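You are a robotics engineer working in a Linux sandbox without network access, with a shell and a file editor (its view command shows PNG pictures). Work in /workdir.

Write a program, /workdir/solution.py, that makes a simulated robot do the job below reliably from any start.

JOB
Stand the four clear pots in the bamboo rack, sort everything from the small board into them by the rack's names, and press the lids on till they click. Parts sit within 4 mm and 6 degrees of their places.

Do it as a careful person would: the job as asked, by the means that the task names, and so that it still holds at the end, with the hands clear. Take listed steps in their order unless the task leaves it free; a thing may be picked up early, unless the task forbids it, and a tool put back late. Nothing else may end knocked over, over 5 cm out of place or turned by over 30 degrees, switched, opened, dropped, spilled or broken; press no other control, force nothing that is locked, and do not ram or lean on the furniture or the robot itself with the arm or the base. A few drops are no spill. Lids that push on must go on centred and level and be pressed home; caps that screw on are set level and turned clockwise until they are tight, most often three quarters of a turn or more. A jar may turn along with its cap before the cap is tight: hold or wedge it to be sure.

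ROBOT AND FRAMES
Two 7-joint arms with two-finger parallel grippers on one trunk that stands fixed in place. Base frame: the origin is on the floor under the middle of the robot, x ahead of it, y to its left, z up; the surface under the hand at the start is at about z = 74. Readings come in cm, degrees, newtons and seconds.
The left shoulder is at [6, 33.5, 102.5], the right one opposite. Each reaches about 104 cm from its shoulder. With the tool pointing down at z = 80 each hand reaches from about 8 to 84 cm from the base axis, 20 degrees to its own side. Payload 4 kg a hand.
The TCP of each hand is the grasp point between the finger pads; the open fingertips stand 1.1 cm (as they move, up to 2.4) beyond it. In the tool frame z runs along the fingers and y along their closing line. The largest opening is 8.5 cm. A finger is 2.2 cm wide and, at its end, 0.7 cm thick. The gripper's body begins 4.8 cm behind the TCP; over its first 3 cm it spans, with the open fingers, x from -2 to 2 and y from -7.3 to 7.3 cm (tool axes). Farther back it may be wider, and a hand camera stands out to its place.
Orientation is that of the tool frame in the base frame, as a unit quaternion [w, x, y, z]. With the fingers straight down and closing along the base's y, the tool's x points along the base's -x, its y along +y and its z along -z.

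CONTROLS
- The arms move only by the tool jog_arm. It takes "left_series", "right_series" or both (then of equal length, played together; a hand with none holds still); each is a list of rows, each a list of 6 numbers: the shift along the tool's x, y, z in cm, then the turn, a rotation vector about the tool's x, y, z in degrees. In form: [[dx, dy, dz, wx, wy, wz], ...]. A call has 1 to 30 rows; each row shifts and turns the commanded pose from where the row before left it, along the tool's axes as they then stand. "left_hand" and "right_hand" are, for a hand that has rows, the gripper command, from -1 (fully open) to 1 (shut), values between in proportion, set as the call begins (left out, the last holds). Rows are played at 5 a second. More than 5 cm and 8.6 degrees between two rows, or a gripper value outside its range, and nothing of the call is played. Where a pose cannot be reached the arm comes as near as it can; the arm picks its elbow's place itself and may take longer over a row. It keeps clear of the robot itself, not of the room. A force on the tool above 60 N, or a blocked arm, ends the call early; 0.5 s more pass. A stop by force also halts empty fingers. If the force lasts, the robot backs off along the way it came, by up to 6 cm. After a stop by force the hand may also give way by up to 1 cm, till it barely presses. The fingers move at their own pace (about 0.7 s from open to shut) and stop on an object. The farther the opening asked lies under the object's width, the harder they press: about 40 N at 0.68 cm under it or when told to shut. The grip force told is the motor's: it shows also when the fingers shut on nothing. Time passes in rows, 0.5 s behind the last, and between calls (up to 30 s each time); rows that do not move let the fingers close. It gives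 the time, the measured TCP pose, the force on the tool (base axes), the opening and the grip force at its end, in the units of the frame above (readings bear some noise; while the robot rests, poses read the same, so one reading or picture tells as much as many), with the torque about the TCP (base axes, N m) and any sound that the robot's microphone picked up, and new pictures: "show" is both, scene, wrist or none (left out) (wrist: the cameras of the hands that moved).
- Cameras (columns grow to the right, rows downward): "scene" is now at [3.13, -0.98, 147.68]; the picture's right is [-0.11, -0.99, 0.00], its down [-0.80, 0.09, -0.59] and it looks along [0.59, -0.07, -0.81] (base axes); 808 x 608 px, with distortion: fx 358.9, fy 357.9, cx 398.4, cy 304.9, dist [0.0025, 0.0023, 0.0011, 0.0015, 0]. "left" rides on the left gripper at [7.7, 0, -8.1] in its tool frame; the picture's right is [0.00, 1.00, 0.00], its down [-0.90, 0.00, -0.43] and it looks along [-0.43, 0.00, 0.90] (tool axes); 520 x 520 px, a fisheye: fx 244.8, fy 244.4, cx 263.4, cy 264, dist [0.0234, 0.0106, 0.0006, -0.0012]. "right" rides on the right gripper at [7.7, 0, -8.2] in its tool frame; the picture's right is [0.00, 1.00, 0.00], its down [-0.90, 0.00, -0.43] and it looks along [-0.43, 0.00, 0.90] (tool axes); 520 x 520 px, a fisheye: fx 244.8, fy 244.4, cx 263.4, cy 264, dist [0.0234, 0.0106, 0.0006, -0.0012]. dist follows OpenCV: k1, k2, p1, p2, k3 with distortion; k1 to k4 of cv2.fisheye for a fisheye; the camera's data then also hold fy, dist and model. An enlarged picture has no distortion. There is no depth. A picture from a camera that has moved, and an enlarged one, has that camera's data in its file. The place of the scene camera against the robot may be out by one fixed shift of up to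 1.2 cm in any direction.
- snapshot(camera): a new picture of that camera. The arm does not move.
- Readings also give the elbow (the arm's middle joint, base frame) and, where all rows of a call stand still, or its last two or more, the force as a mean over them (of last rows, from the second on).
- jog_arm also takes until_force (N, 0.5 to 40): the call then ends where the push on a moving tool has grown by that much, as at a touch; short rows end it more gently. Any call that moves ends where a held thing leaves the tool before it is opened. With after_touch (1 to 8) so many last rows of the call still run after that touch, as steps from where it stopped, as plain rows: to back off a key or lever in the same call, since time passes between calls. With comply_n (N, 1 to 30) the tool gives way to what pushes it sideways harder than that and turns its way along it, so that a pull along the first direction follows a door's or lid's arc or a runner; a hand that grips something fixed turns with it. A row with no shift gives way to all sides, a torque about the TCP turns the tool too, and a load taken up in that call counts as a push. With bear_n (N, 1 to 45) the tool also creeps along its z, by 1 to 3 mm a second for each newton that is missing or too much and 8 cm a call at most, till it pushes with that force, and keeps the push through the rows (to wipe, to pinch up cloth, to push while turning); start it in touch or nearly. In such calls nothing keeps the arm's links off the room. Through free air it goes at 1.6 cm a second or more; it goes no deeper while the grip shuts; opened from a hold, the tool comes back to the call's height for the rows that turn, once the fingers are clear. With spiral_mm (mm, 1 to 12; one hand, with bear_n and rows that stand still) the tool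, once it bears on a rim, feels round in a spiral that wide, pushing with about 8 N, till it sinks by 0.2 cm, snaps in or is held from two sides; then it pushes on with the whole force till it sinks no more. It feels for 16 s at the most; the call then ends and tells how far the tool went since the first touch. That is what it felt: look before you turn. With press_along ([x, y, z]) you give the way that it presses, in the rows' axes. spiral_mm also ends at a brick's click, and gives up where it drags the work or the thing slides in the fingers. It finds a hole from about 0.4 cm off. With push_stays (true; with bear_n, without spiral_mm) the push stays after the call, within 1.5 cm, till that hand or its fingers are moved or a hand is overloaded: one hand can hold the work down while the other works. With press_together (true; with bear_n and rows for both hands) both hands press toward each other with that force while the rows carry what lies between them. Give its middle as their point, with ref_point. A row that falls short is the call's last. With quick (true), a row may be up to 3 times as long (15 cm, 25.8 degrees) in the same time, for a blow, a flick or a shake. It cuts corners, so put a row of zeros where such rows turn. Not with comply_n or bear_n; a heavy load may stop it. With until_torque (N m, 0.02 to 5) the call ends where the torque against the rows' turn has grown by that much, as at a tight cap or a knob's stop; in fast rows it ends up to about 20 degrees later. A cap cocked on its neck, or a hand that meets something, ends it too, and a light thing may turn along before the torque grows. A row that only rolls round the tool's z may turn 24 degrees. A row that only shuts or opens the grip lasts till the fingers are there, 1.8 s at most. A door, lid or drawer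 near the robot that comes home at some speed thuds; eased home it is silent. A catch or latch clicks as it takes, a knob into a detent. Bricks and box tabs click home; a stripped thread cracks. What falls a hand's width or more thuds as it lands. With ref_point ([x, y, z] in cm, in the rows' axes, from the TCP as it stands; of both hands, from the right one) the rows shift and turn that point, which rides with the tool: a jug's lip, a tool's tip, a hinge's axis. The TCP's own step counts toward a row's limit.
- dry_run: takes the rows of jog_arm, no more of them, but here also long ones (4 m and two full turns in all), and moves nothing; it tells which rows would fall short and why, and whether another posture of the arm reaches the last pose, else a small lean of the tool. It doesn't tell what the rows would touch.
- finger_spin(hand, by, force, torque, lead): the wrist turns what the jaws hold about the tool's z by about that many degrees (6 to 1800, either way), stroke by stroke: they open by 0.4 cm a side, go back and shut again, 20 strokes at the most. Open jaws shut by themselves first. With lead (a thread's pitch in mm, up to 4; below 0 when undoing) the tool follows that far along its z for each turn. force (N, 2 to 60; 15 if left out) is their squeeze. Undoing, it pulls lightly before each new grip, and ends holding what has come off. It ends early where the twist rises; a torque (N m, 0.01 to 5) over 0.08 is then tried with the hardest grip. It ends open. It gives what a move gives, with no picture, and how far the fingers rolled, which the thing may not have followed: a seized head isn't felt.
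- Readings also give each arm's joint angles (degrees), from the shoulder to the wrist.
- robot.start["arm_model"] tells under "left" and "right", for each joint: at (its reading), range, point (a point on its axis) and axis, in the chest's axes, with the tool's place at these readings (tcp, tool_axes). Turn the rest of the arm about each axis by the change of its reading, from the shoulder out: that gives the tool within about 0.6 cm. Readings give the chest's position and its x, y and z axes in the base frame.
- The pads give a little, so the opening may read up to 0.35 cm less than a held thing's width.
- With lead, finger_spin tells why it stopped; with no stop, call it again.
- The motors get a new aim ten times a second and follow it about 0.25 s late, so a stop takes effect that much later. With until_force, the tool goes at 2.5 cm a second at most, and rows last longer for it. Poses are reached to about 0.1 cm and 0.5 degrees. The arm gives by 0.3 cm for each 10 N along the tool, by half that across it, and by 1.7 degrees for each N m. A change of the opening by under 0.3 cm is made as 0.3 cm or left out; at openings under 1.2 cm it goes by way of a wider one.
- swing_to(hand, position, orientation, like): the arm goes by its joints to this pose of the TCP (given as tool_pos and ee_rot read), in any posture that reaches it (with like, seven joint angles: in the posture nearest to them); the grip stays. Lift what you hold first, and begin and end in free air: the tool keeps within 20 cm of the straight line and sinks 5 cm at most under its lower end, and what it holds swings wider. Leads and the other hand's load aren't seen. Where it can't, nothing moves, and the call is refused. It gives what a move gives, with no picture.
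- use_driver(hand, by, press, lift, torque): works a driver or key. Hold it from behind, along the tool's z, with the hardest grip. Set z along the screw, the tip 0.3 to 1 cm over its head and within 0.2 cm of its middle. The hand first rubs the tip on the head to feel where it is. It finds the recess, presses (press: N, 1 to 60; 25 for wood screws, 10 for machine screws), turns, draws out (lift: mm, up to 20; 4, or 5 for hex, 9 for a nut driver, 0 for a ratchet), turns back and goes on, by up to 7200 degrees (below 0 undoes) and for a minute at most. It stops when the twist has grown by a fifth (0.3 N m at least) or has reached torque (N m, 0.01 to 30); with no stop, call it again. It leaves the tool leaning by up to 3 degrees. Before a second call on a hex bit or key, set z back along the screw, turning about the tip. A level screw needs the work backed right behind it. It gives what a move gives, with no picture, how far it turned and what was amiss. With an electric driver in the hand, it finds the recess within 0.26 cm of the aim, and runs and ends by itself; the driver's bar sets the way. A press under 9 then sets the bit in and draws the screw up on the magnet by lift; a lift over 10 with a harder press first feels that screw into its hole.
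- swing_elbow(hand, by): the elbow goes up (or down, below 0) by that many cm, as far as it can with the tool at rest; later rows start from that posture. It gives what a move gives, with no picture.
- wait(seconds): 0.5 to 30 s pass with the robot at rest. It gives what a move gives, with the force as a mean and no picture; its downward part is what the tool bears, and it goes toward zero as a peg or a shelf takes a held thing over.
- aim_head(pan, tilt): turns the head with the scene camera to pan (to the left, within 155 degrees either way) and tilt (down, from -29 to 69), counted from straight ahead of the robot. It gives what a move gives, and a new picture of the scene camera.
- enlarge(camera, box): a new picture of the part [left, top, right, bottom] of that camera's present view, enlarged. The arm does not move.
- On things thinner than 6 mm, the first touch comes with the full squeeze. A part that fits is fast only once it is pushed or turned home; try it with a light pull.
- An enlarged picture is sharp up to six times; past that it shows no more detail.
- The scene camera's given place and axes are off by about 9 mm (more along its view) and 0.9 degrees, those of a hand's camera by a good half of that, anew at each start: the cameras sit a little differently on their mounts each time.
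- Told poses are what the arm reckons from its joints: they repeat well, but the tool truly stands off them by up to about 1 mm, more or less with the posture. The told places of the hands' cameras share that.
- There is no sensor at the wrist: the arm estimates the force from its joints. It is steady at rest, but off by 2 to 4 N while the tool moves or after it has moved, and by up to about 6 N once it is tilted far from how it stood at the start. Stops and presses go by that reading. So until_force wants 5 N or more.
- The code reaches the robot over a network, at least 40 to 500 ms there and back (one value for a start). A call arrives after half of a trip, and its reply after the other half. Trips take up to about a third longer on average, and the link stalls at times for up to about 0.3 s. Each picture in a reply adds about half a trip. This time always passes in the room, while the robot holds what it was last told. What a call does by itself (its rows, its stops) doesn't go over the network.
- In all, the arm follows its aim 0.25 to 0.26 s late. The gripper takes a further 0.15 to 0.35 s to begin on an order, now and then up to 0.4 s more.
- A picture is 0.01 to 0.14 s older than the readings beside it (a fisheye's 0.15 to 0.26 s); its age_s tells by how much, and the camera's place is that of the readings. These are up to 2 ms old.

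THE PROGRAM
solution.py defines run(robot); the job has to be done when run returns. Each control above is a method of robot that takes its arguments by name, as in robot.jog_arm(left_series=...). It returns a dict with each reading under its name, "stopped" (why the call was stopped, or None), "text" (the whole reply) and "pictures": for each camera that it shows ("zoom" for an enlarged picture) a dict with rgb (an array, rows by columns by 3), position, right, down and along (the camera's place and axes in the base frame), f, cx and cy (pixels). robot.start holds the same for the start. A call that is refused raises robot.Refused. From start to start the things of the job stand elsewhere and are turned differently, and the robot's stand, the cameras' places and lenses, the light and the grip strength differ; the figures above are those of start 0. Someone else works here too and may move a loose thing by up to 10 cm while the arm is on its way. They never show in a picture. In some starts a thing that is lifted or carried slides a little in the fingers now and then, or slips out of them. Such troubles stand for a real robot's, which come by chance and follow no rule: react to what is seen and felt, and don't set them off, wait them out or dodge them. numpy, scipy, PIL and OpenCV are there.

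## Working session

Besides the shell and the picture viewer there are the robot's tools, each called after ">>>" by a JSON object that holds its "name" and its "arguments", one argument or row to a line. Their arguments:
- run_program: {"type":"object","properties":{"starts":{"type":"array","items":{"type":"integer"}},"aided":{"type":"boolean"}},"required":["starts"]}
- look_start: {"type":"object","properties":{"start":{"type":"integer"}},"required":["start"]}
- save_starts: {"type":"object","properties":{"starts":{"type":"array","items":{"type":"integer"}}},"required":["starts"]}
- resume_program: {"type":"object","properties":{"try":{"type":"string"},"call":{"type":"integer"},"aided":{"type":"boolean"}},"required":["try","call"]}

Start 0 reads:
t: 0.0
left_tool_pos: [51.67, 16.78, 103.07]
left_ee_rot: [0.0, 0.0, 1.0, 0.0]
left_wrist_force: [0.0, 0.0, 0.0]
left_wrist_torque: [0.0, 0.0, 0.0]
left_width: 8.51
left_gripper_force: 0.0
left_joint angles: [-3.8, 29.9, -39.2, 76.2, 18.7, 80.2, 145.2]
left_elbow: [26.6, 35.01, 139.1]
right_tool_pos: [51.19, -18.32, 99.33]
right_ee_rot: [0.001, 0.001, 1.0, 0.0]
right_wrist_force: [0.0, 0.0, 0.0]
right_wrist_torque: [0.0, 0.0, 0.0]
right_width: 8.51
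right_gripper_force: 0.0
right_joint angles: [-9.7, 32.1, -45.7, 83.0, 23.3, 74.6, 142.2]
right_elbow: [27.48, -37.39, 138.4]
chest position: [0.01, -0.01, 102.47]
chest axes: [[1.0, -0.0002, 0.0], [0.0002, 1.0, 0.0], [0.0, 0.0, 1.0]]
head pan, tilt: [-6.4, 53.9]
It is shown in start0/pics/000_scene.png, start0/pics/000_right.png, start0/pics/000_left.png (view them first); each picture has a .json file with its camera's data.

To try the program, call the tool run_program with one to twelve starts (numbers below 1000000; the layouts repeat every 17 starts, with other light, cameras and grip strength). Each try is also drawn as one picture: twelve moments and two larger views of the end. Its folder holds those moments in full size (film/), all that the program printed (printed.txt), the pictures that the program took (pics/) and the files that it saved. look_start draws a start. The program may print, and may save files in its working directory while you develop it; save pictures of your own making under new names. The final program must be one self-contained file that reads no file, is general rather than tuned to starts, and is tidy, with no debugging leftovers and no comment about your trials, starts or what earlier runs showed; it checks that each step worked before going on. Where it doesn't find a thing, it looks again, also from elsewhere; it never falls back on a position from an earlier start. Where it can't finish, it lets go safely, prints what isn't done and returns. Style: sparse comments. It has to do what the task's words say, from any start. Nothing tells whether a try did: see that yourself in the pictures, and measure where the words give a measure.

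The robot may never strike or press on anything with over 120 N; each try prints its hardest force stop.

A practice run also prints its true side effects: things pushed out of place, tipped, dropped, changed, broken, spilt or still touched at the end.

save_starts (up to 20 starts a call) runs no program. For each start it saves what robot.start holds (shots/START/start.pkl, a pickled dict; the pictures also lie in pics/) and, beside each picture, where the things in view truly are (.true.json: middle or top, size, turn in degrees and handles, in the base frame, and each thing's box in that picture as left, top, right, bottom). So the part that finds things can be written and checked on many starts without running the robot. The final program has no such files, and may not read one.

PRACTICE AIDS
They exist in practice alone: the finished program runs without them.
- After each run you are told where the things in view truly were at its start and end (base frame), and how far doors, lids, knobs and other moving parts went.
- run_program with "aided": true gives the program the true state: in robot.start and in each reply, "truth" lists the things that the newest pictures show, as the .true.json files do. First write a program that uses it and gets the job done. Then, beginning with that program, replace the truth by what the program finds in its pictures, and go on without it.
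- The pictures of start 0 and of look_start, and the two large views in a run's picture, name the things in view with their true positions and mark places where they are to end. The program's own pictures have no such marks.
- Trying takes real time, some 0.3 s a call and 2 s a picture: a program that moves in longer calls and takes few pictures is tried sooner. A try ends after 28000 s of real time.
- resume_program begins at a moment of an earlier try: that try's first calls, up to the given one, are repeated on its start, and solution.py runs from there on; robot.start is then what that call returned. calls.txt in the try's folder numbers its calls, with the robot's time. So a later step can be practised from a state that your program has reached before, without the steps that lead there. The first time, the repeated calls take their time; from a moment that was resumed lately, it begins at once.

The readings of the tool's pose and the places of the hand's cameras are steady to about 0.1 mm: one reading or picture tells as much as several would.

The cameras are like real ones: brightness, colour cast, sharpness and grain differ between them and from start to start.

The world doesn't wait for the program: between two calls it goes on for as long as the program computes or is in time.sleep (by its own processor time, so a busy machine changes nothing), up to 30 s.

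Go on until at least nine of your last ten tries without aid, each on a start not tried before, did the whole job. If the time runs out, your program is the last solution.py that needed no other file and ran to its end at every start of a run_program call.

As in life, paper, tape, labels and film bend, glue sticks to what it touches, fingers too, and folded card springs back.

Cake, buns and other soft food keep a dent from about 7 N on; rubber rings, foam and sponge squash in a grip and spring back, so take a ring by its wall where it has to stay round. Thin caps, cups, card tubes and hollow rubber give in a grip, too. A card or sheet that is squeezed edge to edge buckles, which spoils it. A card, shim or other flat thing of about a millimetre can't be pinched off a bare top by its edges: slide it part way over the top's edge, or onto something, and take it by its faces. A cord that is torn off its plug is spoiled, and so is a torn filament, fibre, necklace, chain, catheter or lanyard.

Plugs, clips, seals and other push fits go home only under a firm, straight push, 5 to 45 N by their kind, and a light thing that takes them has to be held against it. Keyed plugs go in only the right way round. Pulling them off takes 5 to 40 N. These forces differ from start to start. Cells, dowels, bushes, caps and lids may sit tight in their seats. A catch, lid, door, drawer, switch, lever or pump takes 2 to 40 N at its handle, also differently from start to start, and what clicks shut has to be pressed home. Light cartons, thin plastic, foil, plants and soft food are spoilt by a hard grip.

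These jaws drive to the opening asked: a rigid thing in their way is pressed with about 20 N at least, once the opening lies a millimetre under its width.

```bash
cd /workdir; ls -laR . | head -50; cat start0/pics/*.json; nproc; free -g; python3 -c "import cv2, scipy, numpy; print(cv2.__version__, scipy.__version__, numpy.__version__)"; python3 --version
```

```text
.:
total 16
drwxr-xr-x  4 agent agent 4096 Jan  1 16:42 .
drwxr-xr-x 22 root  root  4096 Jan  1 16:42 ..
drwxr-xr-x  2 agent agent 4096 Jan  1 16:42 pics
drwxr-xr-x  3 agent agent 4096 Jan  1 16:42 start0

./pics:
total 8
drwxr-xr-x 2 agent agent 4096 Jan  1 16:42 .
drwxr-xr-x 4 agent agent 4096 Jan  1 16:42 ..

./start0:
total 12
drwxr-xr-x 3 agent agent 4096 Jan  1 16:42 .
drwxr-xr-x 4 agent agent 4096 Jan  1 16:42 ..
drwxr-xr-x 2 agent agent 4096 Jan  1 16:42 pics

./start0/pics:
total 1388
drwxr-xr-x 2 agent agent   4096 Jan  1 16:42 .
drwxr-xr-x 3 agent agent   4096 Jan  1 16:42 ..
-rw-r--r-- 1 agent agent    270 Jan  1  1970 000_left.json
-rw-r--r-- 1 agent agent 394869 Jan  1  1970 000_left.png
-rw-r--r-- 1 agent agent    268 Jan  1  1970 000_right.json
-rw-r--r-- 1 agent agent 346590 Jan  1  1970 000_right.png
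-rw-r--r-- 1 agent agent    273 Jan  1  1970 000_scene.json
-rw-r--r-- 1 agent agent 653751 Jan  1  1970 000_scene.png
{"position": [44.1, 16.77, 111.26], "right": [0.0022, 1.0, -0.0002], "down": [0.9023, -0.0019, 0.4312], "along": [0.4312, -0.0012, -0.9023], "f": 244.8, "cx": 263.4, "cy": 264.0, "fy": 244.4, "dist": [0.0234, 0.0106, 0.0006, -0.0012], "model": "fisheye", "age_s": 0.174}{"position": [43.52, -18.33, 107.41], "right": [0.0027, 1.0, 0.001], "down": [0.902, -0.0028, 0.4317], "along": [0.4317, -0.0003, -0.902], "f": 244.8, "cx": 263.4, "cy": 264.0, "fy": 244.4, "dist": [0.0234, 0.0106, 0.0006, -0.0012], "model": "fisheye", "age_s": 0.242}{"position": [3.13, -0.98, 147.68], "right": [-0.1113, -0.9938, 0.0], "down": [-0.8026, 0.0899, -0.5898], "along": [0.5861, -0.0656, -0.8076], "f": 358.9, "cx": 398.4, "cy": 304.9, "fy": 357.9, "dist": [0.0025, 0.0023, 0.0011, 0.0015, 0], "model": "radial", "age_s": 0.043}2
               total        used        free      shared  buff/cache   available
Mem:               3           0           3           0           0           3
Swap:              0           0           0
4.12.0 1.16.1 2.3.5
Python 3.13.15
```

View /workdir/start0/pics/000_scene.png

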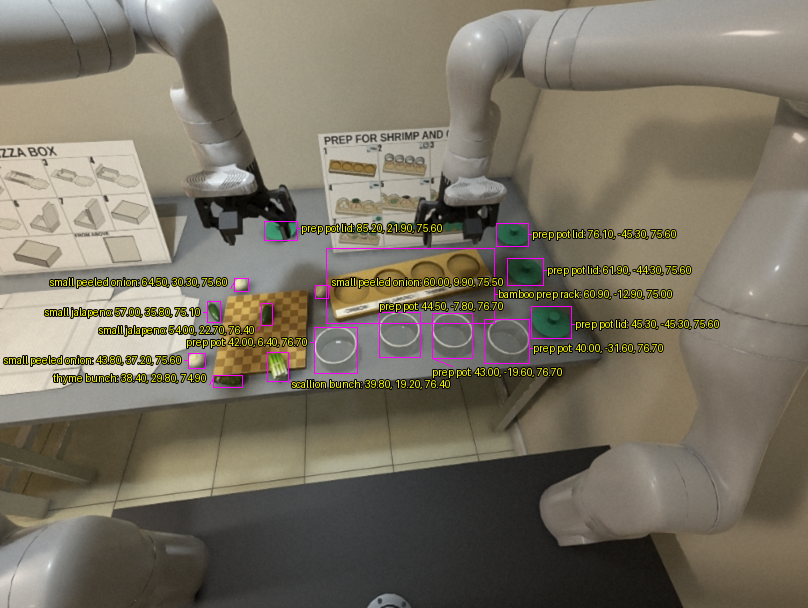

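View /workdir/start0/pics/000_right.png

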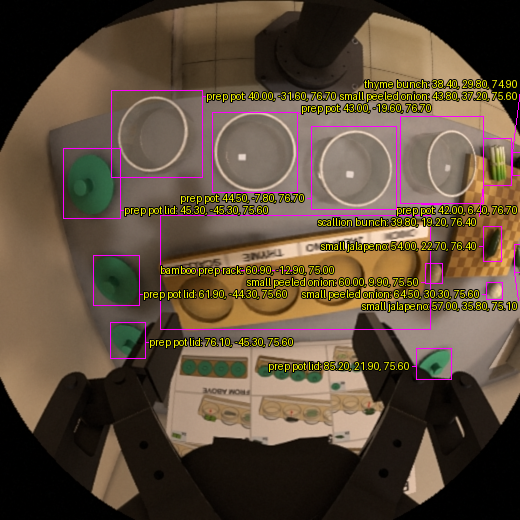

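View /workdir/start0/pics/000_left.png

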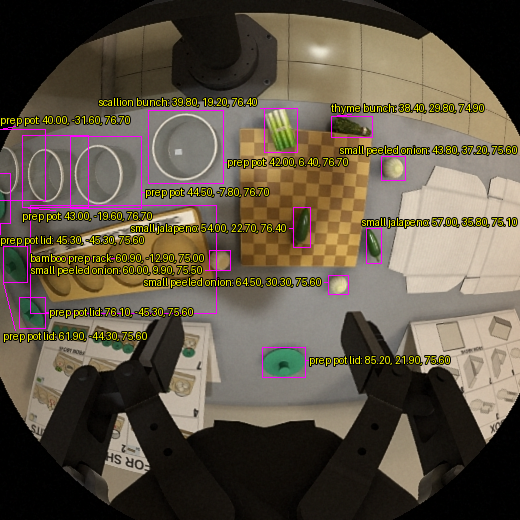

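>>> {"name": "save_starts", "arguments": {
  "starts": [0,1,2,3,4,5,6,7,8,9,10,11,12,13,14,15,16]
}}

```text
shots/0: start.pkl, pics/000_scene.true.json, pics/000_right.true.json, pics/000_left.true.json
shots/1: start.pkl, pics/000_scene.true.json, pics/000_right.true.json, pics/000_left.true.json
shots/2: start.pkl, pics/000_scene.true.json, pics/000_right.true.json, pics/000_left.true.json
shots/3: start.pkl, pics/000_scene.true.json, pics/000_right.true.json, pics/000_left.true.json
shots/4: start.pkl, pics/000_scene.true.json, pics/000_right.true.json, pics/000_left.true.json
shots/5: start.pkl, pics/000_scene.true.json, pics/000_right.true.json, pics/000_left.true.json
shots/6: start.pkl, pics/000_scene.true.json, pics/000_right.true.json, pics/000_left.true.json
shots/7: start.pkl, pics/000_scene.true.json, pics/000_right.true.json, pics/000_left.true.json
shots/8: start.pkl, pics/000_scene.true.json, pics/000_right.true.json, pics/000_left.true.json
shots/9: start.pkl, pics/000_scene.true.json, pics/000_right.true.json, pics/000_left.true.json
shots/10: start.pkl, pics/000_scene.true.json, pics/000_right.true.json, pics/000_left.true.json
shots/11: start.pkl, pics/000_scene.true.json, pics/000_right.true.json, pics/000_left.true.json
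shots/12: start.pkl, pics/000_scene.true.json, pics/000_right.true.json, pics/000_left.true.json
shots/13: start.pkl, pics/000_scene.true.json, pics/000_right.true.json, pics/000_left.true.json
shots/14: start.pkl, pics/000_scene.true.json, pics/000_right.true.json, pics/000_left.true.json
shots/15: start.pkl, pics/000_scene.true.json, pics/000_right.true.json, pics/000_left.true.json
shots/16: start.pkl, pics/000_scene.true.json, pics/000_right.true.json, pics/000_left.true.json
```

```bash
cd /workdir; ls shots/0 shots/0/pics; cat shots/0/pics/000_scene.true.json; echo; python3 -c "
import pickle
d=pickle.load(open('shots/0/start.pkl','rb'))
for k,v in d.items():
    if k=='pictures':
        for c,p in v.items():
            print(c,{kk:(vv if kk!='rgb' else vv.shape) for kk,vv in p.items()})
    else: print(k,':',v)
"
```

```text
shots/0:
pics
start.pkl

shots/0/pics:
000_left.json
000_left.png
000_left.true.json
000_right.json
000_right.png
000_right.true.json
000_scene.json
000_scene.png
000_scene.true.json
{"time_s": 0.0, "things": [{"name": "bamboo prep rack", "centre": [60.9, -12.9, 75.0], "size": [42.0, 13.2, 2.0], "yaw": -80.0, "tilt": 0, "foot_top_z": [74.0, 76.0], "box": [326, 248, 494, 323]}, {"name": "prep pot", "centre": [42.0, 6.4, 76.7], "size": [9.1, 9.1, 5.4], "yaw": -80.0, "tilt": 0, "foot_top_z": [74.0, 79.4], "box": [314, 327, 357, 373]}, {"name": "prep pot", "centre": [44.5, -7.8, 76.7], "size": [9.1, 9.1, 5.4], "yaw": -178.0, "tilt": 0, "foot_top_z": [74.0, 79.4], "box": [379, 312, 420, 357]}, {"name": "prep pot", "centre": [43.0, -19.6, 76.7], "size": [9.1, 9.1, 5.4], "yaw": 93.0, "tilt": 0, "foot_top_z": [74.0, 79.4], "box": [432, 313, 472, 358]}, {"name": "prep pot", "centre": [40.0, -31.6, 76.7], "size": [9.1, 9.1, 5.4], "yaw": 3.0, "tilt":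 0, "foot_top_z": [74.0, 79.4], "box": [484, 319, 529, 363]}, {"name": "small peeled onion", "centre": [64.5, 30.3, 75.6], "size": [3.3, 3.1, 3.2], "yaw": 104.0, "tilt": 0, "foot_top_z": [74.0, 77.1], "box": [234, 278, 248, 291]}, {"name": "small peeled onion", "centre": [43.8, 37.2, 75.6], "size": [3.3, 3.1, 3.2], "yaw": 28.0, "tilt": 0, "foot_top_z": [74.0, 77.1], "box": [188, 353, 205, 368]}, {"name": "small peeled onion", "centre": [60.0, 9.9, 75.5], "size": [3.3, 3.1, 3.2], "yaw": 70.0, "tilt": 139, "foot_top_z": [73.0, 78.0], "box": [315, 285, 328, 298]}, {"name": "small jalapeno", "centre": [57.0, 35.8, 75.1], "size": [4.7, 4.6, 2.0], "yaw": -157.0, "tilt": 89, "foot_top_z": [71.9, 78.4], "box": [207, 301, 220, 322]}, {"name": "small jalapeno", "centre": [54.0, 22.7, 76.4], "size": [4.7, 4.6, 2.0], "yaw": 123.0, "tilt": 0, "foot_top_z": [75.4, 77.4], "box": [261, 303, 272, 325]}, {"name": "thyme bunch", "centre": [38.4, 29.8, 74.9], "size": [5.4, 5.4, 1.8], "yaw": -142.0, "tilt": 0, "foot_top_z": [74.0, 75.8], "box": [213, 375, 242, 387]}, {"name": "scallion bunch", "centre": [39.8, 19.2, 76.4], "size": [6.0, 6.0, 2.1], "yaw": -26.0, "tilt": 0, "foot_top_z": [75.4, 77.5], "box": [267, 352, 288, 381]}, {"name": "prep pot lid", "centre": [45.3, -45.3, 75.6], "size": [9.4, 9.4, 3.3], "yaw": -107.0, "tilt": 0, "foot_top_z": [74.0, 77.3], "box": [531, 306, 571, 338]}, {"name": "prep pot lid", "centre": [61.9, -44.3, 75.6], "size": [9.4, 9.4, 3.3], "yaw": 74.0, "tilt": 0, "foot_top_z": [74.0, 77.3], "box": [507, 258, 543, 285]}, {"name": "prep pot lid", "centre": [76.1, -45.3, 75.6], "size": [9.4, 9.4, 3.3], "yaw": 167.0, "tilt": 0, "foot_top_z": [74.0, 77.3], "box": [496, 223, 528, 246]}, {"name": "prep pot lid", "centre": [85.2, 21.9, 75.6], "size": [9.4, 9.4, 3.3], "yaw":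 -103.0, "tilt": 0, "foot_top_z": [74.0, 77.3], "box": [264, 221, 297, 240]}]}
stopped : None
text : t: 0.0
left_tool_pos: [51.67, 16.78, 103.07]
left_ee_rot: [0.0, 0.0, 1.0, 0.0]
left_wrist_force: [0.0, 0.0, 0.0]
left_wrist_torque: [0.0, 0.0, 0.0]
left_width: 8.51
left_gripper_force: 0.0
left_joint angles: [-3.8, 29.9, -39.2, 76.2, 18.7, 80.2, 145.2]
left_elbow: [26.6, 35.01, 139.1]
right_tool_pos: [51.19, -18.32, 99.33]
right_ee_rot: [0.001, 0.001, 1.0, 0.0]
right_wrist_force: [0.0, 0.0, 0.0]
right_wrist_torque: [0.0, 0.0, 0.0]
right_width: 8.51
right_gripper_force: 0.0
right_joint angles: [-9.7, 32.1, -45.7, 83.0, 23.3, 74.6, 142.2]
right_elbow: [27.48, -37.39, 138.4]
chest position: [0.01, -0.01, 102.47]
chest axes: [[1.0, -0.0002, 0.0], [0.0002, 1.0, 0.0], [0.0, 0.0, 1.0]]
head pan, tilt: [-6.4, 53.9]
t : 0.0
left_tool_pos : [51.67, 16.78, 103.07]
left_ee_rot : [0.0, 0.0, 1.0, 0.0]
left_wrist_force : [0.0, 0.0, 0.0]
left_wrist_torque : [0.0, 0.0, 0.0]
left_width : 8.51
left_gripper_force : 0.0
left_joint angles : [-3.8, 29.9, -39.2, 76.2, 18.7, 80.2, 145.2]
left_elbow : [26.6, 35.01, 139.1]
right_tool_pos : [51.19, -18.32, 99.33]
right_ee_rot : [0.001, 0.001, 1.0, 0.0]
right_wrist_force : [0.0, 0.0, 0.0]
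right_wrist_torque : [0.0, 0.0, 0.0]
right_width : 8.51
right_gripper_force : 0.0
right_joint angles : [-9.7, 32.1, -45.7, 83.0, 23.3, 74.6, 142.2]
right_elbow : [27.48, -37.39, 138.4]
chest position : [0.01, -0.01, 102.47]
chest axes : [[1.0, -0.0002, 0.0], [0.0002, 1.0, 0.0], [0.0, 0.0, 1.0]]
head pan, tilt : [-6.4, 53.9]
scene {'position': array([  3.13,  -0.98, 147.68]), 'right': array([-0.1113, -0.9938,  0.    ]), 'down': array([-0.8026,  0.0899, -0.5898]), 'along': array([ 0.5861, -0.0656, -0.8076]), 'f': 358.9, 'cx': 398.4, 'cy': 304.9, 'fy': 357.9, 'dist': array([0.0025, 0.0023, 0.0011, 0.0015, 0.    ]), 'model': 'radial', 'age_s': 0.043, 'rgb': (608, 808, 3)}
right {'position': array([ 43.52, -18.33, 107.41]), 'right': array([0.0027, 1.    , 0.001 ]), 'down': array([ 0.902 , -0.0028,  0.4317]), 'along': array([ 4.317e-01, -3.000e-04, -9.020e-01]), 'f': 244.8, 'cx': 263.4, 'cy': 264.0, 'fy': 244.4, 'dist': array([ 0.0234,  0.0106,  0.0006, -0.0012]), 'model': 'fisheye', 'age_s': 0.242, 'rgb': (520, 520, 3)}
left {'position': array([ 44.1 ,  16.77, 111.26]), 'right': array([ 2.2e-03,  1.0e+00, -2.0e-04]), 'down': array([ 0.9023, -0.0019,  0.4312]), 'along': array([ 0.4312, -0.0012, -0.9023]), 'f': 244.8, 'cx': 263.4, 'cy': 264.0, 'fy': 244.4, 'dist': array([ 0.0234,  0.0106,  0.0006, -0.0012]), 'model': 'fisheye', 'age_s': 0.174, 'rgb': (520, 520, 3)}
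arm_model : {'left': {'at': [-3.76, 29.94, -39.24, 76.23, 18.67, 80.22, 145.23], 'range': [[-175.0, 175.0], [-126.0, 126.0], [-175.0, 175.0], [2.0, 145.0], [-175.0, 175.0], [-117.0, 117.0], [-175.0, 175.0]], 'point': [[6.0, 33.0, -12.84], [5.96, 33.54, 0.0], [16.4, 34.86, 18.23], [26.56, 35.03, 36.66], [43.11, 22.79, 33.34], [51.67, 16.82, 31.55], [51.67, 16.79, 14.8]], 'axis': [[0.0, 0.0, -1.0], [-0.0656, 0.9978, 0.0], [0.498, 0.0327, 0.8666], [0.4962, 0.8088, -0.3157], [0.8093, -0.5626, -0.1692], [0.5708, 0.8211, -0.0002], [0.0005, -0.0006, -1.0]], 'slides': [False, False, False, False, False, False, False], 'tcp': [51.68, 16.79, 0.6], 'tool_axes': [[-1.0, 0.0006, -0.0005], [0.0006, 1.0, -0.0006], [0.0005, -0.0006, -1.0]]}, 'right': {'at': [-9.71, 32.11, -45.74, 83.0, 23.27, 74.56, 142.16], 'range': [[-175.0, 175.0], [-126.0, 126.0], [-175.0, 175.0], [2.0, 145.0], [-175.0, 175.0], [-117.0, 117.0], [-175.0, 175.0]], 'point': [[6.0, -33.0, -12.84], [5.91, -33.53, 0.0], [16.82, -36.05, 17.82], [27.54, -37.43, 35.88], [43.12, -24.61, 30.6], [51.18, -18.34, 27.8], [51.19, -18.31, 11.05]], 'axis': [[0.0, 0.0, 1.0], [0.1687, 0.9857, 0.0], [-0.5239, 0.0897, -0.847], [-0.4802, 0.7902, 0.3807], [-0.7621, -0.5908, 0.2649], [-0.6127, 0.7903, -0.0003], [-0.0012, -0.0006, 1.0]], 'slides': [False, False, False, False, False, False, False], 'tcp': [51.21, -18.31, -3.15], 'tool_axes': [[-1.0, 0.001, -0.0012], [0.001, 1.0, 0.0006], [0.0012, 0.0006, -1.0]]}}
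```

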